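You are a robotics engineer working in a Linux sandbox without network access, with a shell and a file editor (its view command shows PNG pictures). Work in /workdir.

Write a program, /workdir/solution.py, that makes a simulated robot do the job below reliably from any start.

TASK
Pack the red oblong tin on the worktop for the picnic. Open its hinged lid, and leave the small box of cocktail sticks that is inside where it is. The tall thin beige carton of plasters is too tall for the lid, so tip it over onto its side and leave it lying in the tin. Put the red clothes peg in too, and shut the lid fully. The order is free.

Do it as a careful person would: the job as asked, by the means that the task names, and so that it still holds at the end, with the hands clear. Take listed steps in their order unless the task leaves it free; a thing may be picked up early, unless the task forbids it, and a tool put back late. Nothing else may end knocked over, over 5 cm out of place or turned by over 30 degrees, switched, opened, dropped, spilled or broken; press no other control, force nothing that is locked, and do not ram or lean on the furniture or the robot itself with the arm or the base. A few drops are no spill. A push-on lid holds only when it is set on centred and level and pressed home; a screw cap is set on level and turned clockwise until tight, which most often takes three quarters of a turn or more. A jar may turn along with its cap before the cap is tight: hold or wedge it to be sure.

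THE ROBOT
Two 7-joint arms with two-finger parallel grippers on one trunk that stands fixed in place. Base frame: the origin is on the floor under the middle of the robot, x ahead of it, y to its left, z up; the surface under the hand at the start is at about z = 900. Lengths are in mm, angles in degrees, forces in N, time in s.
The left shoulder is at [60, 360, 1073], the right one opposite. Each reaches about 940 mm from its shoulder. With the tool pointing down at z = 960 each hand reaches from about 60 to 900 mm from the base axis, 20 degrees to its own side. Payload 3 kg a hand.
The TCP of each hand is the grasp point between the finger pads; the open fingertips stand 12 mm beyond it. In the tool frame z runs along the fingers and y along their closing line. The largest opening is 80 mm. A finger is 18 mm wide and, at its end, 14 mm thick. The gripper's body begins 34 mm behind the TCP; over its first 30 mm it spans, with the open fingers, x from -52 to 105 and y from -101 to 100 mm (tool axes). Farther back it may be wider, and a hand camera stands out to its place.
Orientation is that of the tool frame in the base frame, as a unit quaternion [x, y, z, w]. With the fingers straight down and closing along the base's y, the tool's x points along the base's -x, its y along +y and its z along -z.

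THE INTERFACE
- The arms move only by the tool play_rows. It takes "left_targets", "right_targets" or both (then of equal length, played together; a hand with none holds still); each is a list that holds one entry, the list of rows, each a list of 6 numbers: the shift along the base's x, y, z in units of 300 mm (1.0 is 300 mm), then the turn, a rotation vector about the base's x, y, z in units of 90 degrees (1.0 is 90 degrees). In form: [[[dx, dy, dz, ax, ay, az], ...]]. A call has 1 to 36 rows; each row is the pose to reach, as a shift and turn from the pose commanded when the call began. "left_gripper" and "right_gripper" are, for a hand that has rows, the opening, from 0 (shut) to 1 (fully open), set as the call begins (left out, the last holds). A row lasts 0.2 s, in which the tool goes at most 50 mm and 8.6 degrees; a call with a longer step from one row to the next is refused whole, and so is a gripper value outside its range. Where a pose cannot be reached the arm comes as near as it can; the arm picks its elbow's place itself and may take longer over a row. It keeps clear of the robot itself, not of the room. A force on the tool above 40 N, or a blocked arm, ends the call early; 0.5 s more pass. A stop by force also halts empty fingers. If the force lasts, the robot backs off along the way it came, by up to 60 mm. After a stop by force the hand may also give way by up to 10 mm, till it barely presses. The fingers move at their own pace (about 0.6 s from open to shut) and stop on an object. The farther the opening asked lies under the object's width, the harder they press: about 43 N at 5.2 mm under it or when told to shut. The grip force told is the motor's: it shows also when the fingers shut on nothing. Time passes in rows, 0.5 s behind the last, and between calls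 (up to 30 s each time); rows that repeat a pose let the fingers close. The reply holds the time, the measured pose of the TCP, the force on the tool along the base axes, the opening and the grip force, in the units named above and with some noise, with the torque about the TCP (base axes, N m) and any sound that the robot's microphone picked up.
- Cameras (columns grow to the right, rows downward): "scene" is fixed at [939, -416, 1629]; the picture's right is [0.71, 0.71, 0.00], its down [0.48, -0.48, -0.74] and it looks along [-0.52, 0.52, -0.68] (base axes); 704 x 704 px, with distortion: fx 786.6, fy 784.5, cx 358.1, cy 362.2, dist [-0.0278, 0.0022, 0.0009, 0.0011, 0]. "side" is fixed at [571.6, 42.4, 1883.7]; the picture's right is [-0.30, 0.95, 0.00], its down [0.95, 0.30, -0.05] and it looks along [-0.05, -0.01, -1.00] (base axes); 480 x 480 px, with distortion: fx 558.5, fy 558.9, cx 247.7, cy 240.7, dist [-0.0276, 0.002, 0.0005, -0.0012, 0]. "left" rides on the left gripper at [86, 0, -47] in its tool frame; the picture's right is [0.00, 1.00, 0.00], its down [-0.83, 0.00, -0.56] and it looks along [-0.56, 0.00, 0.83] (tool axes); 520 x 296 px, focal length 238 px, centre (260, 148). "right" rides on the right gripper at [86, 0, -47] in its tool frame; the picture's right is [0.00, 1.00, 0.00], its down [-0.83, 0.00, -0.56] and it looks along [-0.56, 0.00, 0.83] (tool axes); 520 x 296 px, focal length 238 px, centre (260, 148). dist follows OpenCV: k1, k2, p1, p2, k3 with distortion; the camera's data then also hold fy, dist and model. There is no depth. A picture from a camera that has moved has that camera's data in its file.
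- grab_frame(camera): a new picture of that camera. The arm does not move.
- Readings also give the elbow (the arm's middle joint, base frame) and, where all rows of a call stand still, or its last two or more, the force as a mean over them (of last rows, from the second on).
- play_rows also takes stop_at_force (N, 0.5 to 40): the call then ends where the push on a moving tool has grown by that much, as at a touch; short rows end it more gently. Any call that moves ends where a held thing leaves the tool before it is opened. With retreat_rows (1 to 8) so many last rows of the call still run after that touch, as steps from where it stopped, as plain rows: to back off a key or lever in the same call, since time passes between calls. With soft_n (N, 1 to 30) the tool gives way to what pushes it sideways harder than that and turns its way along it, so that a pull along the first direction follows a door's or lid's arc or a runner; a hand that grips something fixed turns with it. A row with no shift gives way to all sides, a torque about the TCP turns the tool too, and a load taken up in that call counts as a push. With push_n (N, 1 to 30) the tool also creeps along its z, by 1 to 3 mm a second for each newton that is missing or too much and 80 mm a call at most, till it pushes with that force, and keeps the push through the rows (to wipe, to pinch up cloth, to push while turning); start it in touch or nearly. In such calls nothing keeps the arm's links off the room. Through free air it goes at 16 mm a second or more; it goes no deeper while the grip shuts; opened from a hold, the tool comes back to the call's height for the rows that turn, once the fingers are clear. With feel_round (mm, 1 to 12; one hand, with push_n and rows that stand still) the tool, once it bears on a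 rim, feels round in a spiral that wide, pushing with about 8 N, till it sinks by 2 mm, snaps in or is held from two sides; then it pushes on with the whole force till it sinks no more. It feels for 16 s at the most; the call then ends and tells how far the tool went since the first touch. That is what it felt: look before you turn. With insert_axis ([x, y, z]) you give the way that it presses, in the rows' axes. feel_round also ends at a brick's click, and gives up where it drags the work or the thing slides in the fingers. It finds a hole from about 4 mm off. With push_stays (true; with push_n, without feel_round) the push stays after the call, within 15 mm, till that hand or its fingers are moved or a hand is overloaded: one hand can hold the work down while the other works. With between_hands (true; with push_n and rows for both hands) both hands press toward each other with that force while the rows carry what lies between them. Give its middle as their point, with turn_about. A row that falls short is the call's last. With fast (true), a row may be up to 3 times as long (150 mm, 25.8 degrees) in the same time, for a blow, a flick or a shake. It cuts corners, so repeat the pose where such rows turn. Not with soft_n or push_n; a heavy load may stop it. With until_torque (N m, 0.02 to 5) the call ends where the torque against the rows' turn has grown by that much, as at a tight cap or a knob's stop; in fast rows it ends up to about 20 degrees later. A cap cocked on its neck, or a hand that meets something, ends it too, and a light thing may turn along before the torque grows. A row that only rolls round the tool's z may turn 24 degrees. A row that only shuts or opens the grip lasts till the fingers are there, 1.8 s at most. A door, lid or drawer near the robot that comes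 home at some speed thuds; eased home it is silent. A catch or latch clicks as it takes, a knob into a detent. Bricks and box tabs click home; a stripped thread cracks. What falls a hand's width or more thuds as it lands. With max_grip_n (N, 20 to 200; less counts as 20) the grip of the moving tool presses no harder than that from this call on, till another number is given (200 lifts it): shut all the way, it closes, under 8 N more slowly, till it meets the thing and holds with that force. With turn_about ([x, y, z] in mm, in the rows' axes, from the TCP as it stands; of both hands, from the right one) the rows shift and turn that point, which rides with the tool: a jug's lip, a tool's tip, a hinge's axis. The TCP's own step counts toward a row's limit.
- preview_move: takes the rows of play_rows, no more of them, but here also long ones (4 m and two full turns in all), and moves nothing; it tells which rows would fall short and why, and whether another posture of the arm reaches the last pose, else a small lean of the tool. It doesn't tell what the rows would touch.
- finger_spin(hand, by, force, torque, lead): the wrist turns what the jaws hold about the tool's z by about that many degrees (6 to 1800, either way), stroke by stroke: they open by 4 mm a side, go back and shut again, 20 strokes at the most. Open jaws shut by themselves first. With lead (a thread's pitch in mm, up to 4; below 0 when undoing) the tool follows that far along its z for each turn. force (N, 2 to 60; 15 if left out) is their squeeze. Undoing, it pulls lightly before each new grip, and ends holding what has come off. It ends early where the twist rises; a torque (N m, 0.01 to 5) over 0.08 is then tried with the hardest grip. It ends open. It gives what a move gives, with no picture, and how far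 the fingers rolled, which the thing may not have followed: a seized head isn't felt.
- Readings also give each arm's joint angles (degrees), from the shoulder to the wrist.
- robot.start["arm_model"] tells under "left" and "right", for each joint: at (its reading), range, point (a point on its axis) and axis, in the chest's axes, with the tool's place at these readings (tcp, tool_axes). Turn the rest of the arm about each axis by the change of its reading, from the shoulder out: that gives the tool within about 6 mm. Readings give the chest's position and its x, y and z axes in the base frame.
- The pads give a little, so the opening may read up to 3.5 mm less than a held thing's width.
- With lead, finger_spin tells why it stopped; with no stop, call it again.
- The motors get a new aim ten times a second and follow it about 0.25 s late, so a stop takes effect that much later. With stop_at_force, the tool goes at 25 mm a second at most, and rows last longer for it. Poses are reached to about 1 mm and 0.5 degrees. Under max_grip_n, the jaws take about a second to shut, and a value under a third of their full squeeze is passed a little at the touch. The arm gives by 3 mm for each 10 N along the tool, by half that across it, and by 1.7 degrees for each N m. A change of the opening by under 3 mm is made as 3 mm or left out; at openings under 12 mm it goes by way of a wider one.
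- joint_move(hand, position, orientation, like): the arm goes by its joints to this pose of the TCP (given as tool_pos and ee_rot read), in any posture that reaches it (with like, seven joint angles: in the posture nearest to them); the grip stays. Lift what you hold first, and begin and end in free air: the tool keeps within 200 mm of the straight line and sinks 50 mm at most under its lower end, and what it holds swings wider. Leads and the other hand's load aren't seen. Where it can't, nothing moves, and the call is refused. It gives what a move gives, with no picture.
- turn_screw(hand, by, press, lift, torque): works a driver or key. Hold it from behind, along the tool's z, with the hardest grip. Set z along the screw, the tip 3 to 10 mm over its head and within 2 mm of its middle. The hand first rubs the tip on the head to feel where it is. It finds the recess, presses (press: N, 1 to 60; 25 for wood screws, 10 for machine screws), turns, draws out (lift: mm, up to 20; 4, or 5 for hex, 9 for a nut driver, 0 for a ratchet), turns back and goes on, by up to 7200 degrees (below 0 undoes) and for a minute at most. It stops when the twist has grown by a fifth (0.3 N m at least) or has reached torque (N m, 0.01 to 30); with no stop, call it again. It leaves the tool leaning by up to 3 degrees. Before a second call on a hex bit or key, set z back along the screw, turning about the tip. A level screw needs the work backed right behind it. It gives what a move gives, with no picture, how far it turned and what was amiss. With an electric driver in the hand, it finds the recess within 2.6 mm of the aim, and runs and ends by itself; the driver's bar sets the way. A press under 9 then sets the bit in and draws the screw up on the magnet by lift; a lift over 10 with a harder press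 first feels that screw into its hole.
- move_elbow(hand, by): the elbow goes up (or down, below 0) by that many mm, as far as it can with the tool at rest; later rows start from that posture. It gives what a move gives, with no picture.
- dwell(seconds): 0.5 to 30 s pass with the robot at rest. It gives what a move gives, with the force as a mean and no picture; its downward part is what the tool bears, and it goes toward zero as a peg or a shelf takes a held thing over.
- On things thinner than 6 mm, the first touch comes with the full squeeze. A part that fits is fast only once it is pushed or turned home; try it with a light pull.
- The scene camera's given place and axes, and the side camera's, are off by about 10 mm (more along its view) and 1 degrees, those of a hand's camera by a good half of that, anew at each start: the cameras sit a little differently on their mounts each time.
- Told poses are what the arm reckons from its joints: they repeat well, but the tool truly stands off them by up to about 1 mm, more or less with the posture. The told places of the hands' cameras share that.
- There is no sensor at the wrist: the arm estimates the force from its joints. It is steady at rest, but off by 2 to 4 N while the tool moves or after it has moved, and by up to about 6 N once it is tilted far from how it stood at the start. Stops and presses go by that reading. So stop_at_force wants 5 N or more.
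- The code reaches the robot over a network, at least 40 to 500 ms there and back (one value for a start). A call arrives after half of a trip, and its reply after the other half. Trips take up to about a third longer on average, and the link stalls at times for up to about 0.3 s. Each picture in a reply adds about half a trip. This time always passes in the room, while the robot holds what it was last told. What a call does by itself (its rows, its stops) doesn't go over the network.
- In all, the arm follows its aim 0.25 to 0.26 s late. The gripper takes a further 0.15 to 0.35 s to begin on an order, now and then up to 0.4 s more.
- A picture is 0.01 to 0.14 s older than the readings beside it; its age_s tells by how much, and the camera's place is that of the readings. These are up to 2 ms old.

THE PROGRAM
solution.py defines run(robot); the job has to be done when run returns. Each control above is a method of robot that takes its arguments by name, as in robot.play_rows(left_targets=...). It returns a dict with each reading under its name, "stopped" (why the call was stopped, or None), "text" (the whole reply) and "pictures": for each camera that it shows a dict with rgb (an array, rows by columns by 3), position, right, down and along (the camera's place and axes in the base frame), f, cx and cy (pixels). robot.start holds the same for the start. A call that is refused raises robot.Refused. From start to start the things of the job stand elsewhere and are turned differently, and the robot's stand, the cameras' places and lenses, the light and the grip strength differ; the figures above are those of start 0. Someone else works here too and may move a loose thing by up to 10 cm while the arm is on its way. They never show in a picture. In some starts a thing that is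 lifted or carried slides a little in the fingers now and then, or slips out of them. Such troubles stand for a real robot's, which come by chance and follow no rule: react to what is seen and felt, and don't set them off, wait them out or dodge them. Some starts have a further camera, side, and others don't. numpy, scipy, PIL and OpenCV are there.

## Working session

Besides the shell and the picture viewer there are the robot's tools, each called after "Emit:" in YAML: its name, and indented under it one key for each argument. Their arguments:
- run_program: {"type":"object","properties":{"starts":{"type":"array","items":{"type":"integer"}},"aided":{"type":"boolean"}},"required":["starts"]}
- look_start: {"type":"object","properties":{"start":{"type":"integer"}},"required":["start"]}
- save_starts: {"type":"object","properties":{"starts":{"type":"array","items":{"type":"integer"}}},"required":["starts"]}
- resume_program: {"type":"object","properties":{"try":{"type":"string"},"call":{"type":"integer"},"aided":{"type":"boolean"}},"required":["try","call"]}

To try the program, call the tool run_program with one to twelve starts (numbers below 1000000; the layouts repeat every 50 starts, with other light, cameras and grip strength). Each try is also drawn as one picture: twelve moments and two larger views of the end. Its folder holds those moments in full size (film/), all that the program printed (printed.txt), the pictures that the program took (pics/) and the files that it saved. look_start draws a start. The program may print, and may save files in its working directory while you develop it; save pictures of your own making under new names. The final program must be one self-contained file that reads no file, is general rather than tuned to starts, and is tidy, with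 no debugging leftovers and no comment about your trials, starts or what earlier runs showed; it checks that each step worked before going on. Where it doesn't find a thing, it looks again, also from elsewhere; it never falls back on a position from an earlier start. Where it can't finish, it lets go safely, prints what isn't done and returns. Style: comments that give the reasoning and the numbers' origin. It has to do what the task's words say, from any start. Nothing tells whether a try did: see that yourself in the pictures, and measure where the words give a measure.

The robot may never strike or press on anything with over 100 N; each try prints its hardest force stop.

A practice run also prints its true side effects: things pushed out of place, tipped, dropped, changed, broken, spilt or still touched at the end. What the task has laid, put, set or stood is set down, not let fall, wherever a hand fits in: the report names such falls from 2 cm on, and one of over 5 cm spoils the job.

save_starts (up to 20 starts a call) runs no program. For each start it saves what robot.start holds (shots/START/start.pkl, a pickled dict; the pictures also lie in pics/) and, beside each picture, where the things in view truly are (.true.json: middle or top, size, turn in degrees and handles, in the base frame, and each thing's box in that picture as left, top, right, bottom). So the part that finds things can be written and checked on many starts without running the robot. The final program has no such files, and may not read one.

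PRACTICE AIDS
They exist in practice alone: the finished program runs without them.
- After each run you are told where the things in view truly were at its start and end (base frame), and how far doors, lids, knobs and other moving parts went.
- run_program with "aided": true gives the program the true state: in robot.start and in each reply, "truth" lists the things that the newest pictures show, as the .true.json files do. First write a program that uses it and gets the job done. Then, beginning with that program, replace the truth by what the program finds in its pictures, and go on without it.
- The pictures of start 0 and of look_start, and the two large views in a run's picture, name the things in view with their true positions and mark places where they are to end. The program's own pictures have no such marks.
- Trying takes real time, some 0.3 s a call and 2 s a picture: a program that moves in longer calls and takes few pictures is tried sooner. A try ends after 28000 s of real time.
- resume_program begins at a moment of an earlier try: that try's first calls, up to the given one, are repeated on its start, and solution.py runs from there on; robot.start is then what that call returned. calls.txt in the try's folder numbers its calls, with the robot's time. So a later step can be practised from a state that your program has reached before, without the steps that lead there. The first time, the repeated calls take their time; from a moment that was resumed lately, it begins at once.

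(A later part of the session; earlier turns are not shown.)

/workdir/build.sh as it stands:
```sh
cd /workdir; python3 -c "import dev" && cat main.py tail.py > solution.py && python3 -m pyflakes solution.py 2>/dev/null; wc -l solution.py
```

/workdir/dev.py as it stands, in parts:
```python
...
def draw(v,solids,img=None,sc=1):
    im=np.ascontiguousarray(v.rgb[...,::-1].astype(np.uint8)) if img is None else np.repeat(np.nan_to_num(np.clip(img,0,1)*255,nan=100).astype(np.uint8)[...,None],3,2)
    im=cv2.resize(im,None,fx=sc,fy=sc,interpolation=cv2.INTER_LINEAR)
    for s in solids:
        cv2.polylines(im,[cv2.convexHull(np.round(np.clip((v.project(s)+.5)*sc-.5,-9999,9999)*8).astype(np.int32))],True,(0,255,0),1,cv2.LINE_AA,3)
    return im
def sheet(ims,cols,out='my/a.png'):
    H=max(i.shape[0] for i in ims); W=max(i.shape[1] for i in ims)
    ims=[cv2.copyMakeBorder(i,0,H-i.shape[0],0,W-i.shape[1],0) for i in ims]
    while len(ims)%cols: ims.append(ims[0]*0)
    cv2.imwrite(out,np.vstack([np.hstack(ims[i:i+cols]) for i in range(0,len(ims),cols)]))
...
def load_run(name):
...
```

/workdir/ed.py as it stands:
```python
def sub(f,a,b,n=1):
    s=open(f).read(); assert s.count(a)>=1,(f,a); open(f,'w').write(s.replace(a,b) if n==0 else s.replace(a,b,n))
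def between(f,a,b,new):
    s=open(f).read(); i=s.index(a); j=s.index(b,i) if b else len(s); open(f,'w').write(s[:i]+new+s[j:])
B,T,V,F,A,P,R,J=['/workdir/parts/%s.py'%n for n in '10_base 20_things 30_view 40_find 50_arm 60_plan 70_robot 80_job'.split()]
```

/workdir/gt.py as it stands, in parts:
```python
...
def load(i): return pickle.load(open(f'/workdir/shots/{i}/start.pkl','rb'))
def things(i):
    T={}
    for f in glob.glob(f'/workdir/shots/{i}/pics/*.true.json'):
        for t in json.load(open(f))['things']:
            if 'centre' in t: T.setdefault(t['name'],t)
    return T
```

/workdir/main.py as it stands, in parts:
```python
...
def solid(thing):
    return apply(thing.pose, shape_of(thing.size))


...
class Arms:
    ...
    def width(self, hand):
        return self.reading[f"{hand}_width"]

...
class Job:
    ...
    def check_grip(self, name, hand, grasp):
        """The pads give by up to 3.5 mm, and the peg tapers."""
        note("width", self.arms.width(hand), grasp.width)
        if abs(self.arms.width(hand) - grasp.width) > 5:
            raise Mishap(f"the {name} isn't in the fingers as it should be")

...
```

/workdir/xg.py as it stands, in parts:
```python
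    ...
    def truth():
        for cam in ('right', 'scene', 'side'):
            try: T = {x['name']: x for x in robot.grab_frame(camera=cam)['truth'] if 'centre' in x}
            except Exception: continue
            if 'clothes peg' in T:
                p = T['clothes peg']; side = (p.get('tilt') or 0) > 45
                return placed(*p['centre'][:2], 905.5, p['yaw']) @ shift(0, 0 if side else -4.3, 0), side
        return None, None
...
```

Emit:
run_program:
  starts: [168,174,175,176,177,178,179,180,181,182,183,184]
  aided: true

```text
start 168: the program ran to its end; ended at 360 s after 155 calls; force stops 0; side effects: none; picture: runs/023_start168/film.png
truly, at the start (base frame, mm): crackers tin lid middle [658.0, 58.0, 985.0], turned to -0.0 degrees (shut 0.0, open 105.0); fabric plasters box middle [685.0, 352.0, 955.0], turned 46.0 degrees; clothes peg middle [559.0, -128.0, 905.0], turned -87.0 degrees; crackers tin middle [659.0, 58.0, 940.0], turned -98.0 degrees; clothes peg jaw middle [551.0, -127.0, 905.0], turned to -0.0 degrees (shut 0.0, open 17.0)
truly, at the end (base frame, mm): crackers tin lid middle [654.0, 60.0, 985.0], turned to -0.0 degrees (shut 0.0, open 105.0); fabric plasters box middle [660.0, 95.0, 939.0], turned 41.0 degrees; crackers tin top [654.0, 60.0, 904.0], turned -98.0 degrees; clothes peg middle [640.0, 45.0, 909.0], turned -5.0 degrees; crackers tin middle [654.0, 60.0, 940.0], turned -98.0 degrees
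truly, parts that move: crackers tin lid turns from 0 (shut) to 105 (open) degrees: -0 at the start, -0 to 105 on the way, -0 at the end; clothes peg jaw turns from 0 (shut) to 17 (open) degrees: -0 at the start, -0 to -0 on the way, -0 at the end; coffee mill drawer slides from 0 (shut) to 75 (open) mm: -0 at the start, -0 to -0 on the way, -0 at the end; egg boiler switch turns from 0 (shut) to 30 (open) degrees: -0 at the start, -0 to -0 on the way, -0 at the end; linen top drawer slides from 0 (shut) to 380 (open) mm: 0 at the start, 0 to 0 on the way, 0 at the end; milk frother button slides from 0 (shut) to 3 (open) mm: -0 at the start, -0 to -0 on the way, -0 at the end; baking drawer slides from 0 (shut) to 380 (open) mm: 0 at the start, 0 to 0 on the way, 0 at the end

start 174: the program ran to its end; ended at 304 s after 142 calls; force stops 0; side effects: none; picture: runs/023_start174/film.png
truly, at the start (base frame, mm): crackers tin lid middle [704.0, 33.0, 985.0], turned to -0.0 degrees (shut 0.0, open 105.0); fabric plasters box middle [660.0, 451.0, 955.0], turned -43.0 degrees; clothes peg middle [717.0, -415.0, 905.0], turned -84.0 degrees; crackers tin middle [703.0, 33.0, 940.0], turned 112.0 degrees
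truly, at the end (base frame, mm): crackers tin lid middle [705.0, 35.0, 985.0], turned to -0.0 degrees (shut 0.0, open 105.0); fabric plasters box middle [708.0, 25.0, 939.0], turned -108.0 degrees; clothes peg middle [696.0, 66.0, 909.0], turned 28.0 degrees; crackers tin middle [704.0, 35.0, 940.0], turned 112.0 degrees
truly, parts that move: crackers tin lid turns from 0 (shut) to 105 (open) degrees: -0 at the start, -0 to 105 on the way, -0 at the end; clothes peg jaw turns from 0 (shut) to 17 (open) degrees: -0 at the start, -0 to -0 on the way, -0 at the end; egg boiler switch turns from 0 (shut) to 30 (open) degrees: -0 at the start, -0 to -0 on the way, -0 at the end; milk frother button slides from 0 (shut) to 3 (open) mm: -0 at the start, -0 to -0 on the way, -0 at the end; coffee mill drawer slides from 0 (shut) to 75 (open) mm: -0 at the start, -0 to -0 on the way, -0 at the end; coffee mill crank turns from 0 (shut) to 360 (open) degrees: 0 at the start, 0 to 0 on the way, 0 at the end; citrus press lever turns from -75 (shut) to 0 (open) degrees: -75 at the start, -75 to -75 on the way, -75 at the end; linen top drawer slides from 0 (shut) to 380 (open) mm: 0 at the start, 0 to 0 on the way, 0 at the end

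start 175: the program ran to its end; ended at 782 s after 307 calls; force stops 0; side effects: none; picture: runs/023_start175/film.png
truly, at the start (base frame, mm): crackers tin lid middle [651.0, 38.0, 985.0], turned to -0.0 degrees (shut 0.0, open 105.0); fabric plasters box middle [720.0, 216.0, 955.0], turned 69.0 degrees; clothes peg middle [577.0, -263.0, 905.0], turned 167.0 degrees; crackers tin middle [651.0, 38.0, 940.0], turned -143.0 degrees
truly, at the end (base frame, mm): crackers tin lid middle [648.0, 42.0, 985.0], turned to -0.0 degrees (shut 0.0, open 105.0); fabric plasters box middle [678.0, 64.0, 939.0], turned -25.0 degrees; crackers tin top [648.0, 42.0, 904.0], turned -143.0 degrees; clothes peg middle [630.0, 37.0, 915.0], turned 127.0 degrees; crackers tin middle [648.0, 42.0, 940.0], turned -143.0 degrees
truly, parts that move: crackers tin lid turns from 0 (shut) to 105 (open) degrees: -0 at the start, -0 to 104.2 on the way, -0 at the end; coffee mill drawer slides from 0 (shut) to 75 (open) mm: -0 at the start, -0 to -0 on the way, -0 at the end; clothes peg jaw turns from 0 (shut) to 17 (open) degrees: -0 at the start, -0 to -0 on the way, -0 at the end; egg boiler switch turns from 0 (shut) to 30 (open) degrees: -0 at the start, -0 to -0 on the way, -0 at the end; milk frother button slides from 0 (shut) to 3 (open) mm: -0 at the start, -0 to -0 on the way, -0 at the end
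Looking again: the right hand met something or lost what it held.
Looking again: the right hand met something or lost what it held.
Looking again: the peg isn't in the fingers as it should be.
Looking again: the right hand met something or lost what it held.

start 176: the program ran to its end; ended at 344 s after 147 calls; force stops 0; side effects: clothes peg was dropped, not set down; clothes peg was let fall 17 cm into its place; picture: runs/023_start176/film.png
truly, at the start (base frame, mm): crackers tin lid middle [565.0, 9.0, 985.0], turned to -0.0 degrees (shut 0.0, open 105.0); fabric plasters box middle [734.0, 234.0, 955.0], turned 81.0 degrees; clothes peg middle [663.0, -365.0, 905.0], turned -138.0 degrees; crackers tin middle [566.0, 9.0, 940.0], turned -90.0 degrees
truly, at the end (base frame, mm): crackers tin lid middle [561.0, 8.0, 985.0], turned to -0.0 degrees (shut 0.0, open 105.0); fabric plasters box middle [562.0, 43.0, 939.0], turned -114.0 degrees; crackers tin top [562.0, 8.0, 904.0], turned -91.0 degrees; clothes peg middle [518.0, -31.0, 929.0], turned 103.0 degrees; crackers tin middle [562.0, 8.0, 940.0], turned -91.0 degrees
truly, parts that move: crackers tin lid turns from 0 (shut) to 105 (open) degrees: -0 at the start, -0 to 105 on the way, -0 at the end; clothes peg jaw turns from 0 (shut) to 17 (open) degrees: -0 at the start, -0 to 17 on the way, -0 at the end; coffee mill crank turns from 0 (shut) to 360 (open) degrees: 0 at the start, 0 to 0 on the way, 0 at the end; linen top drawer slides from 0 (shut) to 380 (open) mm: 0 at the start, 0 to 0 on the way, 0 at the end; coffee mill drawer slides from 0 (shut) to 75 (open) mm: -0 at the start, -0 to -0 on the way, -0 at the end; egg boiler switch turns from 0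 (shut) to 30 (open) degrees: -0 at the start, -0 to -0 on the way, -0 at the end; milk frother button slides from 0 (shut) to 3 (open) mm: -0 at the start, -0 to -0 on the way, -0 at the end; baking drawer slides from 0 (shut) to 380 (open) mm: 0 at the start, 0 to 0 on the way, 0 at the end

start 177: the program ran to its end; ended at 335 s after 147 calls; force stops 0; side effects: none; picture: runs/023_start177/film.png
truly, at the start (base frame, mm): crackers tin lid middle [639.0, 127.0, 985.0], turned to -0.0 degrees (shut 0.0, open 105.0); fabric plasters box middle [575.0, 425.0, 955.0], turned 59.0 degrees; clothes peg middle [647.0, -321.0, 905.0], turned 32.0 degrees; crackers tin middle [639.0, 128.0, 940.0], turned 2.0 degrees
truly, at the end (base frame, mm): crackers tin lid middle [639.0, 125.0, 985.0], turned to -0.0 degrees (shut 0.0, open 105.0); fabric plasters box middle [605.0, 124.0, 939.0], turned -75.0 degrees; clothes peg middle [676.0, 116.0, 915.0], turned 91.0 degrees; crackers tin middle [639.0, 126.0, 940.0], turned 2.0 degrees
truly, parts that move: crackers tin lid turns from 0 (shut) to 105 (open) degrees: -0 at the start, -0 to 105 on the way, -0 at the end; clothes peg jaw turns from 0 (shut) to 17 (open) degrees: -0 at the start, -0 to -0 on the way, -0 at the end; egg boiler switch turns from 0 (shut) to 30 (open) degrees: -0 at the start, -0 to -0 on the way, -0 at the end; linen top drawer slides from 0 (shut) to 380 (open) mm: 0 at the start, 0 to 0 on the way, 0 at the end; baking drawer slides from 0 (shut) to 380 (open) mm: 0 at the start, 0 to 0 on the way, 0 at the end; milk frother button slides from 0 (shut) to 3 (open) mm: -0 at the start, -0 to -0 on the way, -0 at the end; coffee mill drawer slides from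 0 (shut) to 75 (open) mm: -0 at the start, -0 to -0 on the way, -0 at the end; linen second drawer slides from 0 (shut) to 380 (open) mm: 0 at the start, 0 to 0 on the way, 0 at the end

start 178: the program ran to its end; ended at 462 s after 195 calls; force stops 0; side effects: none; picture: runs/023_start178/film.png
truly, at the start (base frame, mm): crackers tin lid middle [604.0, 62.0, 985.0], turned to -0.0 degrees (shut 0.0, open 105.0); fabric plasters box middle [624.0, 307.0, 955.0], turned -28.0 degrees; clothes peg middle [633.0, -180.0, 905.0], turned -111.0 degrees; crackers tin middle [605.0, 62.0, 940.0], turned -125.0 degrees
truly, at the end (base frame, mm): crackers tin lid middle [603.0, 64.0, 985.0], turned to -0.0 degrees (shut 0.0, open 105.0); fabric plasters box middle [623.0, 95.0, 939.0], turned 20.0 degrees; crackers tin top [603.0, 63.0, 904.0], turned -125.0 degrees; clothes peg middle [590.0, 49.0, 909.0], turned 149.0 degrees; crackers tin middle [603.0, 63.0, 940.0], turned -125.0 degrees
truly, parts that move: crackers tin lid turns from 0 (shut) to 105 (open) degrees: -0 at the start, -0 to 105 on the way, -0 at the end; clothes peg jaw turns from 0 (shut) to 17 (open) degrees: -0 at the start, -0 to 0.1 on the way, -0 at the end; linen top drawer slides from 0 (shut) to 380 (open) mm: 0 at the start, 0 to 0 on the way, 0 at the end; coffee mill drawer slides from 0 (shut) to 75 (open) mm: -0 at the start, -0 to -0 on the way, -0 at the end; egg boiler switch turns from 0 (shut) to 30 (open) degrees: -0 at the start, -0 to -0 on the way, -0 at the end; baking drawer slides from 0 (shut) to 380 (open) mm: 0 at the start, 0 to 0 on the way, 0 at the end; milk frother button slides from 0 (shut) to 3 (open) mm: -0 at the start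, -0 to -0 on the way, -0 at the end; coffee mill crank turns from 0 (shut) to 360 (open) degrees: 0 at the start, 0 to 0 on the way, 0 at the end
Looking again: the peg isn't in the fingers as it should be.

start 179: the program ran to its end; ended at 356 s after 144 calls; force stops 0; side effects: none; picture: runs/023_start179/film.png
truly, at the start (base frame, mm): crackers tin lid middle [621.0, 44.0, 985.0], turned to -0.0 degrees (shut 0.0, open 105.0); fabric plasters box middle [527.0, 229.0, 955.0], turned -102.0 degrees; clothes peg middle [576.0, -118.0, 905.0], turned -162.0 degrees; crackers tin middle [621.0, 44.0, 940.0], turned -41.0 degrees; clothes peg jaw middle [575.0, -110.0, 905.0], turned to -0.0 degrees (shut 0.0, open 17.0)
truly, at the end (base frame, mm): crackers tin lid middle [617.0, 40.0, 985.0], turned to -0.0 degrees (shut 0.0, open 105.0); fabric plasters box middle [590.0, 65.0, 939.0], turned -96.0 degrees; clothes peg middle [621.0, 21.0, 909.0], turned 50.0 degrees; crackers tin middle [618.0, 41.0, 940.0], turned -41.0 degrees
truly, parts that move: crackers tin lid turns from 0 (shut) to 105 (open) degrees: -0 at the start, -0 to 102.5 on the way, -0 at the end; clothes peg jaw turns from 0 (shut) to 17 (open) degrees: -0 at the start, -0 to -0 on the way, -0 at the end; coffee mill drawer slides from 0 (shut) to 75 (open) mm: -0 at the start, -0 to -0 on the way, -0 at the end; egg boiler switch turns from 0 (shut) to 30 (open) degrees: -0 at the start, -0 to -0 on the way, -0 at the end; linen top drawer slides from 0 (shut) to 380 (open) mm: 0 at the start, 0 to 0 on the way, 0 at the end; baking drawer slides from 0 (shut) to 380 (open) mm: 0 at the start, 0 to 0 on the way, 0 at the end; linen second drawer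 slides from 0 (shut) to 380 (open) mm: 0 at the start, 0 to 0 on the way, 0 at the end; tub drawer slides from 0 (shut) to 380 (open) mm: 0 at the start, 0 to 0 on the way, 0 at the end

start 180: the program ran to its end; ended at 476 s after 199 calls; force stops 0; side effects: none; picture: runs/023_start180/film.png
truly, at the start (base frame, mm): crackers tin lid middle [669.0, -67.0, 985.0], turned to -0.0 degrees (shut 0.0, open 105.0); fabric plasters box middle [636.0, 353.0, 955.0], turned -100.0 degrees; clothes peg middle [559.0, -74.0, 905.0], turned -94.0 degrees; crackers tin middle [668.0, -67.0, 940.0], turned 79.0 degrees; clothes peg jaw middle [551.0, -73.0, 905.0], turned to -0.0 degrees (shut 0.0, open 17.0); juice glass middle [840.0, -170.0, 945.0], turned 0.0 degrees; egg middle [824.0, -298.0, 931.0], turned 0.0 degrees
truly, at the end (base frame, mm): crackers tin lid middle [673.0, -69.0, 985.0], turned to -0.0 degrees (shut 0.0, open 105.0); fabric plasters box middle [668.0, -68.0, 939.0], turned 22.0 degrees; clothes peg middle [670.0, -94.0, 909.0], turned -8.0 degrees; crackers tin middle [672.0, -69.0, 940.0], turned 79.0 degrees
truly, parts that move: crackers tin lid turns from 0 (shut) to 105 (open) degrees: -0 at the start, -0 to 103.3 on the way, -0 at the end; clothes peg jaw turns from 0 (shut) to 17 (open) degrees: -0 at the start, -0 to -0 on the way, -0 at the end; coffee mill drawer slides from 0 (shut) to 75 (open) mm: -0 at the start, -0 to -0 on the way, -0 at the end; egg boiler switch turns from 0 (shut) to 30 (open) degrees: -0 at the start, -0 to -0 on the way, -0 at the end; citrus press lever turns from -75 (shut) to 0 (open) degrees: -75 at the start, -75 to -75 on the way, -75 at the end; linen top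 drawer slides from 0 (shut) to 380 (open) mm: 0 at the start, 0 to 0 on the way, 0 at the end; baking drawer slides from 0 (shut) to 380 (open) mm: 0 at the start, 0 to 0 on the way, 0 at the end; milk frother button slides from 0 (shut) to 3 (open) mm: -0 at the start, -0 to -0 on the way, -0 at the end
Looking again: the peg isn't in the fingers as it should be.

start 181: the program ran to its end; ended at 328 s after 141 calls; force stops 0; side effects: none; picture: runs/023_start181/film.png
truly, at the start (base frame, mm): crackers tin lid middle [565.0, -142.0, 985.0], turned to -0.0 degrees (shut 0.0, open 105.0); fabric plasters box middle [649.0, 349.0, 955.0], turned -27.0 degrees; clothes peg middle [603.0, -441.0, 905.0], turned -17.0 degrees; crackers tin middle [565.0, -141.0, 940.0], turned -1.0 degrees; clothes peg jaw middle [600.0, -449.0, 905.0], turned to -0.0 degrees (shut 0.0, open 17.0)
truly, at the end (base frame, mm): crackers tin lid middle [565.0, -147.0, 985.0], turned to -0.0 degrees (shut 0.0, open 105.0); fabric plasters box middle [529.0, -144.0, 939.0], turned 97.0 degrees; clothes peg middle [583.0, -159.0, 909.0], turned 91.0 degrees; crackers tin middle [565.0, -146.0, 940.0], turned -2.0 degrees
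truly, parts that move: crackers tin lid turns from 0 (shut) to 105 (open) degrees: -0 at the start, -0 to 102.9 on the way, -0 at the end; clothes peg jaw turns from 0 (shut) to 17 (open) degrees: -0 at the start, -0 to -0 on the way, -0 at the end; citrus press lever turns from -75 (shut) to 0 (open) degrees: -75 at the start, -75 to -75 on the way, -75 at the end; egg boiler switch turns from 0 (shut) to 30 (open) degrees: -0 at the start, -0 to -0 on the way, -0 at the end; linen top drawer slides from 0 (shut) to 380 (open) mm: 0 at the start, 0 to 0 on the way, 0 at the end; coffee mill drawer slides from 0 (shut) to 75 (open) mm: -0 at the start, -0 to -0 on the way, -0 at the end; linen second drawer slides from 0 (shut) to 380 (open) mm: 0 at the start, 0 to 0 on the way, 0 at the end; tub drawer slides from 0 (shut) to 380 (open) mm: 0 at the start, 0 to 0 on the way, 0 at the end

start 182: the program ran to its end; ended at 319 s after 145 calls; force stops 0; side effects: none; picture: runs/023_start182/film.png
truly, at the start (base frame, mm): crackers tin lid middle [628.0, -94.0, 985.0], turned to -0.0 degrees (shut 0.0, open 105.0); fabric plasters box middle [695.0, 168.0, 955.0], turned 87.0 degrees; clothes peg middle [736.0, -298.0, 905.0], turned -17.0 degrees; crackers tin middle [629.0, -94.0, 940.0], turned -71.0 degrees; clothes peg jaw middle [733.0, -306.0, 905.0], turned to -0.0 degrees (shut 0.0, open 17.0)
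truly, at the end (base frame, mm): crackers tin lid middle [626.0, -94.0, 985.0], turned to -0.0 degrees (shut 0.0, open 105.0); fabric plasters box middle [615.0, -59.0, 939.0], turned 50.0 degrees; crackers tin top [626.0, -94.0, 904.0], turned -71.0 degrees; clothes peg middle [617.0, -114.0, 909.0], turned 24.0 degrees; crackers tin middle [626.0, -94.0, 940.0], turned -71.0 degrees
truly, parts that move: crackers tin lid turns from 0 (shut) to 105 (open) degrees: -0 at the start, -0 to 105 on the way, -0 at the end; clothes peg jaw turns from 0 (shut) to 17 (open) degrees: -0 at the start, -0 to -0 on the way, -0 at the end; coffee mill crank turns from 0 (shut) to 360 (open) degrees: 0 at the start, 0 to 0 on the way, 0 at the end; coffee mill drawer slides from 0 (shut) to 75 (open) mm: -0 at the start, -0 to -0 on the way, -0 at the end; egg boiler switch turns from 0 (shut) to 30 (open) degrees: -0 at the start, -0 to -0 on the way, -0 at the end; linen top drawer slides from 0 (shut) to 380 (open) mm: 0 at the start, 0 to 0 on the way, 0 at the end; baking drawer slides from 0 (shut) to 380 (open) mm: 0 at the start, 0 to 0 on the way, 0 at the end; linen second drawer slides from 0 (shut) to 380 (open) mm: 0 at the start, 0 to 0 on the way, 0 at the end

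start 183: the program ran to its end; ended at 287 s after 125 calls; force stops 0; side effects: none; picture: runs/023_start183/film.png
truly, at the start (base frame, mm): crackers tin lid middle [603.0, -65.0, 985.0], turned to -0.0 degrees (shut 0.0, open 105.0); fabric plasters box middle [719.0, 383.0, 955.0], turned -100.0 degrees; clothes peg middle [601.0, -264.0, 905.0], turned 113.0 degrees; crackers tin middle [603.0, -65.0, 940.0], turned 137.0 degrees
truly, at the end (base frame, mm): crackers tin lid middle [606.0, -62.0, 985.0], turned to -0.0 degrees (shut 0.0, open 105.0); fabric plasters box middle [631.0, -87.0, 939.0], turned 95.0 degrees; clothes peg middle [602.0, -37.0, 909.0], turned 53.0 degrees; crackers tin middle [605.0, -63.0, 940.0], turned 137.0 degrees
truly, parts that move: crackers tin lid turns from 0 (shut) to 105 (open) degrees: -0 at the start, -0 to 105 on the way, -0 at the end; clothes peg jaw turns from 0 (shut) to 17 (open) degrees: -0 at the start, -0 to -0 on the way, -0 at the end; citrus press lever turns from -75 (shut) to 0 (open) degrees: -75 at the start, -75 to -75 on the way, -75 at the end; egg boiler switch turns from 0 (shut) to 30 (open) degrees: -0 at the start, -0 to -0 on the way, -0 at the end; milk frother button slides from 0 (shut) to 3 (open) mm: -0 at the start, -0 to -0 on the way, -0 at the end; coffee mill drawer slides from 0 (shut) to 75 (open) mm: -0 at the start, -0 to -0 on the way, -0 at the end

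start 184: the program ran to its end; ended at 299 s after 127 calls; force stops 0; side effects: none; picture: runs/023_start184/film.png
truly, at the start (base frame, mm): crackers tin lid middle [676.0, -97.0, 985.0], turned to -0.0 degrees (shut 0.0, open 105.0); fabric plasters box middle [545.0, 326.0, 955.0], turned 44.0 degrees; clothes peg middle [635.0, -472.0, 905.0], turned 99.0 degrees; crackers tin middle [676.0, -96.0, 940.0], turned -35.0 degrees; milk jug middle [840.0, 202.0, 955.0], turned 130.0 degrees; orange half middle [860.0, 10.0, 929.0], turned 0.0 degrees
truly, at the end (base frame, mm): crackers tin lid middle [675.0, -99.0, 985.0], turned to -0.0 degrees (shut 0.0, open 105.0); fabric plasters box middle [646.0, -77.0, 939.0], turned 85.0 degrees; clothes peg middle [682.0, -119.0, 909.0], turned 60.0 degrees; crackers tin middle [675.0, -98.0, 940.0], turned -36.0 degrees
truly, parts that move: crackers tin lid turns from 0 (shut) to 105 (open) degrees: -0 at the start, -0 to 104.9 on the way, -0 at the end; clothes peg jaw turns from 0 (shut) to 17 (open) degrees: -0 at the start, -0 to -0 on the way, -0 at the end; coffee mill crank turns from 0 (shut) to 360 (open) degrees: 0 at the start, 0 to 0 on the way, 0 at the end; egg boiler switch turns from 0 (shut) to 30 (open) degrees: -0 at the start, -0 to -0 on the way, -0 at the end; linen top drawer slides from 0 (shut) to 380 (open) mm: 0 at the start, 0 to 0 on the way, 0 at the end; coffee mill drawer slides from 0 (shut) to 75 (open) mm: -0 at the start, -0 to -0 on the way, -0 at the end; baking drawer slides from 0 (shut) to 380 (open) mm: 0 at the start, 0 to 0 on the way, 0 at the end; linen second drawer slides from 0 (shut) to 380 (open) mm: 0 at the start, 0 to 0 on the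 way, 0 at the end
```

```bash
cd /workdir; sed -n 10,50p runs/023_start176/log.txt | cut -c1-200; python3 - <<'E'
from dev import *
V,C=load_run('023_start176')
idx=[i for i,v in enumerate(V) if v.where[-2] in('take','put') or v.where[-3]=='look_inside']
for i in idx: 
    v=V[i]; t=v.truth.get('clothes peg'); print(i,v.call,v.where[-3:-1],v.opening,v.tool[:3,3],t and (t['centre'],t['yaw'],t['tilt']))
E
```

```text
  101 v11 put short 0.92 None
  108 v12 carton (620.0 360.0 935.0|90.5 p-0.0)h70 0.75 (620.0 347.0 935.0|91.0 p-0.0)h70 0.64
  114 v12 move peg right (621.0 -160.0 905.5|135.0 p-0.0) 8.00 (625.2 -164.2 915.6|135.0 p-20.0)
  119 v13 peg (660.0 -362.7 905.5|-137.8 p-0.0)h11 0.77 (659.8 -363.0 905.5|-137.8 p-0.0)h11 0.77
  128 v14 width 12.80 12
  130 v15 width 12.80 12
  138 v16 width 12.80 12
  141 v16 put short 1.06 None
  147 v17 peg (621.0 -160.5 905.5|135.4 p-0.0)h11 0.78 (621.0 -160.5 905.5|135.4 p-0.0)h11 0.78
  154 v17 lid left -10.00 0.00
  161 v18 tin (568.0 7.8 900.0|179.9 p-0.0) 0.00 0.52
  177 v18 lid short 1.21 27.80 None
  182 v18 lid left 0.00 0.00
  183 v19 tin (562.5 7.3 900.0|179.9 p-0.0) 74.00 0.53
  193 v19 push short 0.83 None
  197 v20 tin (562.0 8.3 900.0|179.6 p-0.0) 104.60 0.68
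  197 v20 inside sticks (562.5 -57.5 916.5|3.5 p-0.0)h25 0.73 (-1.0 65.7 16.5|-176.1 p-0.0)
  207 v20 move peg right (553.9 -9.7 928.2|-0.4 p33.0) 0 (534.8 -9.5 952.1|179.6 p-7.0)
  213 v21 peg (620.2 -159.8 905.5|135.4 p-0.0)h11 0.64 (620.3 -159.8 905.5|135.4 p-0.0)h11 0.64
  223 v22 width 6.10 10
  225 v23 width 6.10 10
  238 v24 width 6.10 10
  238 v24 tin (562.5 7.8 900.0|179.3 p-0.0) 96.20 0.68
  244 v24 put short 0.78 None
  252 v24 call 109  {'heard': 'thud'}
  256 v25 tin (562.5 7.3 900.0|179.3 p-0.0) 102.80 0.65
  256 v25 inside peg (515.4 -38.5 909.5|-85.7 p-0.0)h11 0.45 (46.5 46.3 9.5|95.1 p-0.0)
  262 v25 move carton left (563.0 43.2 939.0|179.3 p-0.0) 0.00 (563.0 43.2 952.0|179.3 p-0.0)
  266 v26 carton (620.0 359.2 935.0|90.3 p-0.0)h70 0.69 (620.0 365.8 935.0|90.3 p-0.0)h70 0.52
  276 v27 width 24.30 25
  278 v28 width 24.30 25
  288 v29 width 24.30 25
  288 v29 tin (562.0 8.3 900.0|179.3 p-0.0) 101.60 0.66
  294 v29 put short 1.36 None
  306 v30 tin (561.5 8.3 900.0|179.6 p-0.0) 104.60 0.67
  306 v30 inside carton (561.5 43.3 939.0|-1.3 p-0.0)h70 0.88 (0.3 -35.0 39.0|179.1 p-0.0)
  312 v30 lid right 10.00 0.00
  318 v31 tin (561.0 8.3 900.0|179.6 p-0.0) 105.50 0.56
  329 v31 call 142  {'heard': 'click'}
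  334 v31 shut short 0.86 None
  334 v31 call 143 STOP {}
8 26 ['transfer', 'take'] 60.2 [ 742.15  288.9  1056.94] ([663.0, -365.0, 905.0], -138.0, 0)
9 30 ['transfer', 'take'] 24.3 [737.35 254.27 996.03] ([663.0, -365.0, 905.0], -138.0, 0)
10 32 ['transfer', 'put'] 24.3 [ 737.77  253.72 1016.05] ([663.0, -365.0, 905.0], -138.0, 0)
11 37 ['transfer', 'put'] 24.3 [620.51 318.73 980.02] ([663.0, -365.0, 905.0], -138.0, 0)
13 47 ['transfer', 'take'] 40.0 [ 683.01 -342.25  981.71] ([663.0, -365.0, 905.0], -138.0, 0)
14 51 ['transfer', 'take'] 12.8 [ 665.24 -358.67  917.28] ([664.0, -366.0, 906.0], -137.0, 1)
15 53 ['transfer', 'put'] 12.8 [ 664.69 -358.43  935.33] ([663.0, -366.0, 924.0], -137.0, 1)
16 58 ['transfer', 'put'] 12.8 [ 625.69 -164.98  941.24] ([618.0, -164.0, 930.0], 135.0, 2)
20 85 ['look_inside', 'look_at'] 79.7 [ 526.63  -14.24 1093.61] ([618.0, -163.0, 905.0], 135.0, 0)
21 92 ['transfer', 'take'] 35.8 [ 663.77 -202.16  979.32] ([618.0, -163.0, 905.0], 135.0, 0)
22 96 ['transfer', 'take'] 6.1 [ 640.85 -180.72  916.5 ] ([671.0, -209.0, 906.0], 135.0, 2)
23 98 ['transfer', 'put'] 6.1 [ 640.96 -181.16  936.48] ([671.0, -210.0, 925.0], 134.0, 1)
24 103 ['transfer', 'put'] 6.1 [ 536.15   -9.96 1054.12] ([495.0, -8.0, 1067.0], -3.0, 33)
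25 110 ['look_inside', 'look_at'] 80.0 [ 539.34   47.84 1093.57] ([518.0, -31.0, 929.0], 103.0, 123)
26 115 ['transfer', 'take'] 59.8 [ 619.87  359.51 1018.93] ([518.0, -31.0, 929.0], 103.0, 123)
27 119 ['transfer', 'take'] 24.3 [620.35 358.5  949.34] ([518.0, -31.0, 929.0], 103.0, 123)
28 121 ['transfer', 'put'] 24.3 [620.06 357.96 967.79] ([518.0, -31.0, 929.0], 103.0, 123)
29 126 ['transfer', 'put'] 24.3 [ 563.07   43.16 1054.49] ([518.0, -31.0, 929.0], 103.0, 123)
30 133 ['look_inside', 'look_at'] 80.0 [ 540.46  -32.66 1093.02] ([518.0, -31.0, 929.0], 103.0, 123)
```

```bash
cd /workdir; python3 - <<'E'
import glob,re,collections,pickle
W=collections.defaultdict(list)
for r in sorted(glob.glob('runs/01[789]_start*')+glob.glob('runs/02[1-9]_start*')):
    wh=[d['where'] for d in pickle.load(open(r+'/log.pkl','rb'))['views']]
    for l in open(r+'/log.txt'):
        m=re.match(r' *\d+ v(\d+) width ([\d.]+) (\d+)',l)
        if m: W[(int(m[3]),wh[int(m[1])][-2])].append((float(m[2]),r[7:].replace('start','')+'v'+m[1]))
for k,v in sorted(W.items()):
    v=[x for x in sorted(v) if x[0]>0.5]; print(k,len(v),'low',v[:4],'high',v[-3:])
E
python3 - <<'E'
from dev import *
ims=[]
for r,ii in (('023_start176',(22,14,27,9)),('023_start174',None),('023_start177',None),('023_start181',None)):
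    V,C=load_run(r)
    if ii is None: ii=[i for i,v in enumerate(V) if v.where[-2]=='take' and v.opening<12][:2]
    for i in ii:
        v=V[i]; n='peg' if v.opening<20 else 'carton'; ims.append(draw(v,[solid(v.scene.things[n])]))
sheet(ims[:9],3)
E
```

```text
(10, 'put') 132 low [(6.1, '3_176v23'), (6.1, '3_176v24'), (6.1, '8_64v18'), (8.3, '8_70v20')] high [(10.8, '2_166v24'), (10.8, '2_171v33'), (10.8, '2_171v34')]
(10, 'take') 71 low [(6.1, '3_176v22'), (10.1, '1_150v22'), (10.1, '1_161v33'), (10.1, '2_169v17')] high [(10.7, '8_77v26'), (10.8, '2_166v22'), (10.8, '2_171v32')]
(10, 'transfer') 30 low [(10.1, '7_10v27'), (10.1, '7_10v28'), (10.1, '7_10v29'), (10.1, '7_37v34')] high [(10.7, '7_6v43'), (10.7, '7_6v44'), (10.7, '7_6v45')]
(12, 'put') 100 low [(10.5, '9_67v69'), (10.5, '9_67v81'), (10.5, '9_67v82'), (10.8, '2_173v15')] high [(13.0, '3_178v35'), (13.2, '2_166v15'), (13.2, '2_166v16')]
(12, 'take') 52 low [(10.5, '9_67v68'), (10.5, '9_67v80'), (10.8, '2_173v14'), (10.9, '1_151v15')] high [(13.0, '1_160v15'), (13.0, '3_178v33'), (13.2, '2_166v14')]
(12, 'transfer') 30 low [(10.7, '7_6v35'), (10.7, '7_6v36'), (10.7, '7_6v37'), (10.8, '7_1v15')] high [(12.8, '7_16v15'), (12.8, '7_16v16'), (18.2, '7_37v14')]
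(25, 'put') 255 low [(10.0, '2_172v43'), (23.8, '8_67v81'), (23.9, '1_157v50'), (23.9, '1_157v51')] high [(24.6, '3_175v11'), (24.6, '3_175v81'), (24.6, '3_175v82')]
(25, 'take') 129 low [(24.1, '3_181v27'), (24.1, '3_181v9'), (24.1, '8_67v92'), (24.1, '9_67v102')] high [(24.5, '9_85v9'), (24.6, '3_175v80'), (24.6, '3_175v9')]
(25, 'transfer') 67 low [(24.2, '7_37v10'), (24.2, '7_37v11'), (24.2, '7_37v37'), (24.2, '7_37v38')] high [(24.5, '7_38v28'), (24.5, '7_38v29'), (24.5, '7_38v9')]
(70, 'put') 4 low [(68.6, '9_52v56'), (68.6, '9_52v57'), (68.6, '9_67v21'), (68.6, '9_67v22')] high [(68.6, '9_52v57'), (68.6, '9_67v21'), (68.6, '9_67v22')]
(70, 'take') 2 low [(68.6, '9_52v55'), (68.6, '9_67v20')] high [(68.6, '9_52v55'), (68.6, '9_67v20')]
(70, 'transfer') 6 low [(68.6, '7_22v44'), (68.6, '7_22v45'), (68.8, '7_22v59'), (68.8, '7_22v60')] high [(68.8, '7_22v60'), (68.8, '7_22v61'), (69.0, '7_22v46')]
(72, 'put') 12 low [(71.4, '2_172v29'), (71.4, '2_172v30'), (71.6, '3_180v16'), (71.6, '3_180v17')] high [(71.7, '1_153v16'), (71.7, '1_158v15'), (71.7, '1_158v16')]
(72, 'take') 6 low [(71.4, '2_172v28'), (71.6, '3_180v15'), (71.6, '9_52v30'), (71.6, '9_81v32')] high [(71.6, '9_81v32'), (71.7, '1_153v14'), (71.7, '1_158v14')]
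(72, 'transfer') 6 low [(71.5, '7_2v14'), (71.5, '7_2v15'), (71.5, '7_2v16'), (71.5, '7_30v27')] high [(71.5, '7_30v27'), (71.6, '7_30v25'), (71.6, '7_30v26')]
```

View /workdir/my/a.png

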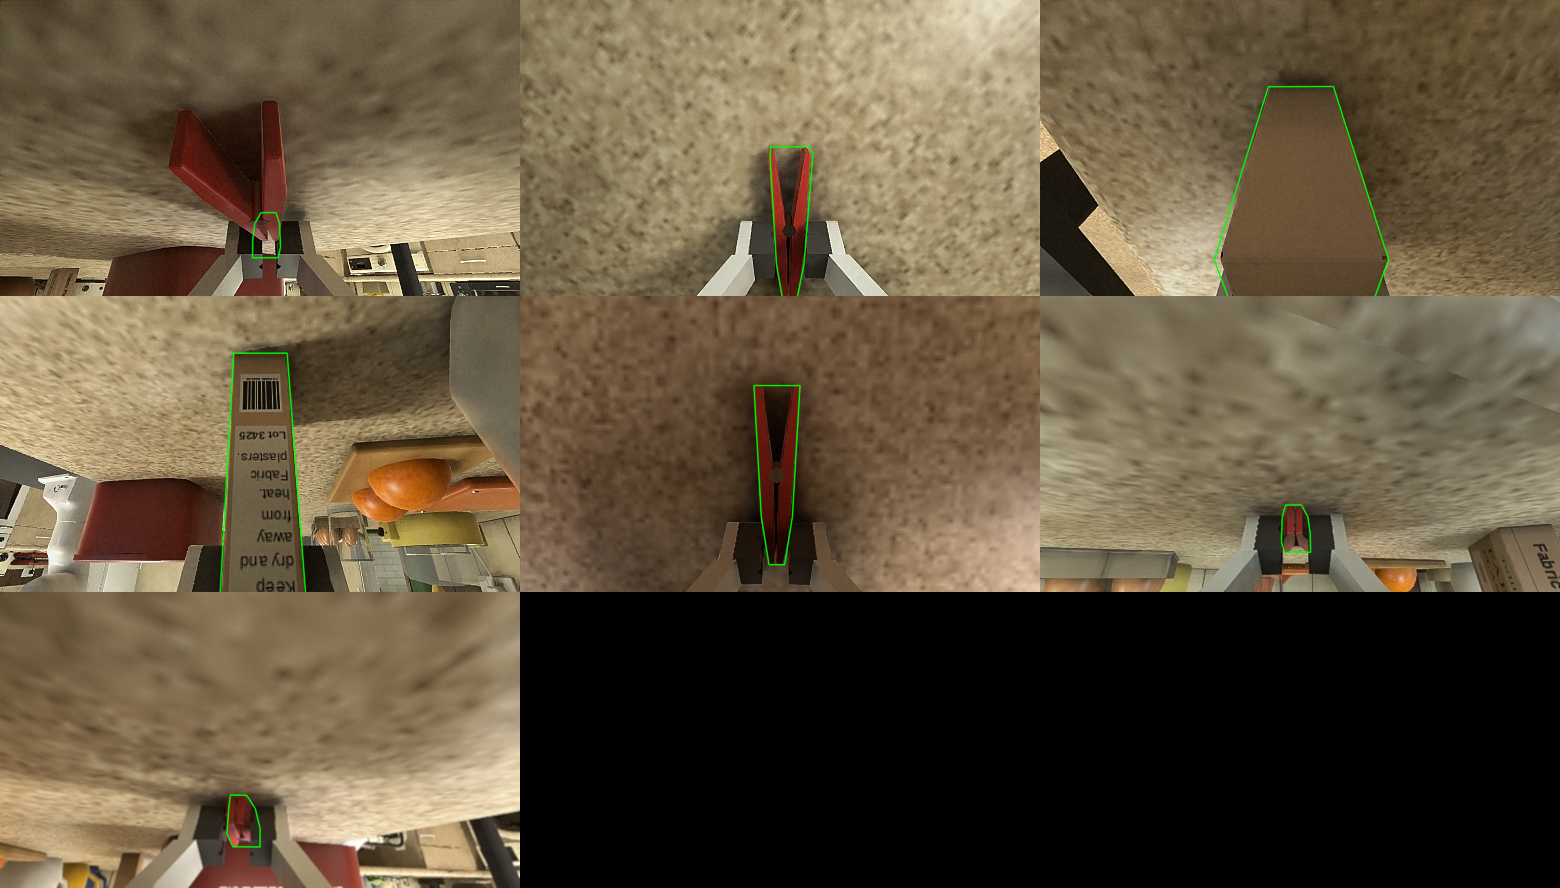

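```bash
cd /workdir; cat runs/01[789]_start*/log.txt runs/02[1-9]_start*/log.txt | grep MISHAP | sed 's/.*MISHAP//' | sort | uniq -c | sort -rn; python3 - <<'E'
from dev import *
# every jump of a thing between two pictures while no hand held it
for r in sorted(glob.glob('runs/01[789]_start*')+glob.glob('runs/02[1-9]_start*')):
    V,C=load_run(r[5:])
    for n in ('clothes peg','fabric plasters box','crackers tin'):
        last=None
        for i,v in enumerate(V):
            t=v.truth.get(n)
            if not t: continue
            if last is not None and abs(t['centre'][2]-last[1]['centre'][2])<2:
                d=np.subtract(t['centre'],last[1]['centre'])[:2]
                held=any(w.where[-2]=='put' or w.where[-2]=='take' and 5<w.opening<28 for w in V[last[0]:i])
                if np.hypot(*d)>20 and not held: print(r[7:],n[:8],'v%d'%i,v.where[-2],'%.0f'%v.opening,'d',d,'%.0f'%np.hypot(*d),'dyaw',t['yaw']-last[1]['yaw'],'z',t['centre'][2])
            last=i,t
E
```

```text
     17  the right hand met something or lost what it held
     13  the tin isn't where it was
     13  the peg isn't in the fingers as it should be
     11  the carton isn't to be seen
      6  the left hand met something or lost what it held
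      5  the carton isn't where it was
      3  the peg isn't where it was
      2  the robot refused (row 1 steps farther than a row can; nothing moved)
      2  the fingers met something on their way to the peg
      1  the left hand didn't get where it was sent
      1  the carton met something on its way down
      1  the carton isn't in the fingers as it should be
7_start1 clothes  v17 transfer 11 d [-64.  87.] 108 dyaw 48.0 z 925.0
7_start1 clothes  v23 transfer 0 d [-39.  42.] 57 dyaw -19.0 z 905.0
7_start10 clothes  v16 transfer 13 d [ 33. -41.] 53 dyaw -71.0 z 925.0
7_start16 clothes  v16 transfer 13 d [-22.  11.] 25 dyaw -30.0 z 925.0
7_start22 clothes  v16 transfer 12 d [-83. 252.] 265 dyaw -34.0 z 925.0
7_start22 clothes  v21 transfer 13 d [-40.  37.] 54 dyaw -23.0 z 926.0
7_start30 clothes  v27 transfer 72 d [ 72. 350.] 357 dyaw 274.0 z 925.0
7_start37 clothes  v26 transfer 12 d [-79. 505.] 511 dyaw -303.0 z 925.0
7_start38 clothes  v16 transfer 12 d [-60.  12.] 61 dyaw 59.0 z 926.0
7_start6 clothes  v25 transfer 0 d [-37. -55.] 66 dyaw 0.0 z 902.0
7_start6 clothes  v37 transfer 11 d [ 28. 247.] 249 dyaw 137.0 z 922.0
8_start67 clothes  v22 take 0 d [ 25. -63.] 68 dyaw 8.0 z 905.0
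8_start76 clothes  v13 take 40 d [-49. -27.] 56 dyaw -12.0 z 906.0
9_start67 clothes  v38 take 0 d [ 49. -77.] 91 dyaw -32.0 z 905.0
9_start81 clothes  v22 survey 80 d [ 72. -35.] 80 dyaw 25.0 z 905.0
9_start82 clothes  v15 take 0 d [-87.  39.] 95 dyaw 14.0 z 905.0
1_start159 clothes  v22 take 0 d [-61.  33.] 69 dyaw -18.0 z 905.0
1_start161 clothes  v22 take 0 d [ -9. -96.] 96 dyaw 18.0 z 905.0
2_start164 clothes  v17 survey 80 d [ -2. -76.] 76 dyaw 18.0 z 905.0
2_start165 clothes  v13 take 62 d [ 3. 48.] 48 dyaw -19.0 z 906.0
2_start165 clothes  v14 survey 80 d [ 3. 39.] 39 dyaw -19.0 z 905.0
2_start171 clothes  v14 take 0 d [ 34. -46.] 57 dyaw -12.0 z 905.0
2_start172 clothes  v13 take 72 d [-13.  51.] 53 dyaw -12.0 z 906.0
3_start176 clothes  v22 take 6 d [ 53. -46.] 70 dyaw 0.0 z 906.0
3_start178 clothes  v22 take 0 d [-78. -48.] 92 dyaw -10.0 z 905.0
```

```bash
cd /workdir; grep -l "robot refused" runs/01[789]_start*/log.txt runs/02[1-9]_start*/log.txt; grep -n "MISHAP" -B3 runs/023_start175/log.txt runs/023_start180/log.txt | cut -c1-200; python3 t18.py 023; python3 - <<'E'
from ed import *
sub(J,'''        """The pads give by up to 3.5 mm, and the peg tapers."""''','''        """The pads' give and the peg's taper account for 1.6 mm. Taken by its handles, the peg is 4 mm thinner."""''')
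sub(J,"if abs(self.arms.width(hand) - grasp.width) > 5:","if abs(self.arms.width(hand) - grasp.width) > 2.5:")
E
```

```text
runs/019_start79/log.txt
runs/023_start175/log.txt-29-  217 v22 width 10.50 10
runs/023_start175/log.txt-30-  218 v23 width 10.50 10
runs/023_start175/log.txt-31-  218 v23 call 99 STOP {}
runs/023_start175/log.txt:32:  223 v23 MISHAP the right hand met something or lost what it held
--
runs/023_start175/log.txt-41-  325 v34 width 12.50 12
runs/023_start175/log.txt-42-  327 v35 width 12.50 12
runs/023_start175/log.txt-43-  328 v35 call 135 STOP {}
runs/023_start175/log.txt:44:  331 v35 MISHAP the right hand met something or lost what it held
--
runs/023_start175/log.txt-60-  471 v51 width 10.50 10
runs/023_start175/log.txt-61-  471 v51 call 187 STOP {}
runs/023_start175/log.txt-62-  475 v52 width 0.00 10
runs/023_start175/log.txt:63:  478 v52 MISHAP the peg isn't in the fingers as it should be
--
runs/023_start175/log.txt-72-  569 v63 width 10.50 10
runs/023_start175/log.txt-73-  570 v64 width 10.50 10
runs/023_start175/log.txt-74-  570 v64 call 225 STOP {}
runs/023_start175/log.txt:75:  575 v64 MISHAP the right hand met something or lost what it held
--
runs/023_start180/log.txt-37-  255 v28 width 10.30 10
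runs/023_start180/log.txt-38-  255 v28 call 113 STOP {}
runs/023_start180/log.txt-39-  259 v29 width 0.00 10
runs/023_start180/log.txt:40:  262 v29 MISHAP the peg isn't in the fingers as it should be
023_start175 9 carries
   #3 clothes t4.0 d119 at [ 615. -165. 1025.] edge 101 moved [ 35. -66.] = 74 z905
   #4 clothes t3.8 d58 at [ 637. -207.  941.] edge 123 moved [17. 18.] = 25 z905
   #6 clothes t1.9 d18 at [ 621. -157.  925.] edge 107 moved [-2. -6.] = 6 z905
   #7 clothes t3.8 d113 at [ 617. -162. 1019.] edge 103 moved [  4. -61.] = 61 z911
023_start180 6 carries
   #4 clothes t2.0 d19 at [ 660. -236.  925.] edge 146 moved [-8.  2.] = 8 z905
54
```

```bash
cd /workdir; grep -n "robot refused" -B4 -A2 runs/019_start79/log.txt | cut -c1-260; sh build.sh
```

```text
33-  229 v24 call 97  {'right hand out of reach, approached as far as the arm can': 'row 2 (row 2: joint 1 at its end (1 is at the shoulder); short by 4.0 mm and 1.0 degrees)'}
34-  233 v25 width 10.40 10
35-  240 v26 width 10.40 10
36-  242 v26 put short 0.64 None
37:  249 v26 MISHAP the robot refused (row 1 steps farther than a row can; nothing moved)
38-  292 v34 tin (616.8 45.1 900.0|-130.8 p-0.0) 103.10 0.57
39-  325 v35 tin (618.3 44.1 900.0|-130.8 p-0.0) 103.10 0.71
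--
52-  367 v39 call 147  {'right hand out of reach, approached as far as the arm can': 'row 2 (row 2: joint 1 at its end (1 is at the shoulder); short by 4.0 mm and 1.0 degrees)'}
53-  372 v40 width 10.40 10
54-  378 v41 width 10.40 10
55-  380 v41 put short 0.73 None
56:  387 v41 MISHAP the robot refused (row 1 steps farther than a row can; nothing moved)
57-  429 v49 tin (618.1 44.7 900.0|-131.1 p-0.0) 104.30 0.54
58-  460 v50 tin (618.1 44.2 900.0|-130.8 p-0.0) 103.70 0.71
1506 solution.py
```

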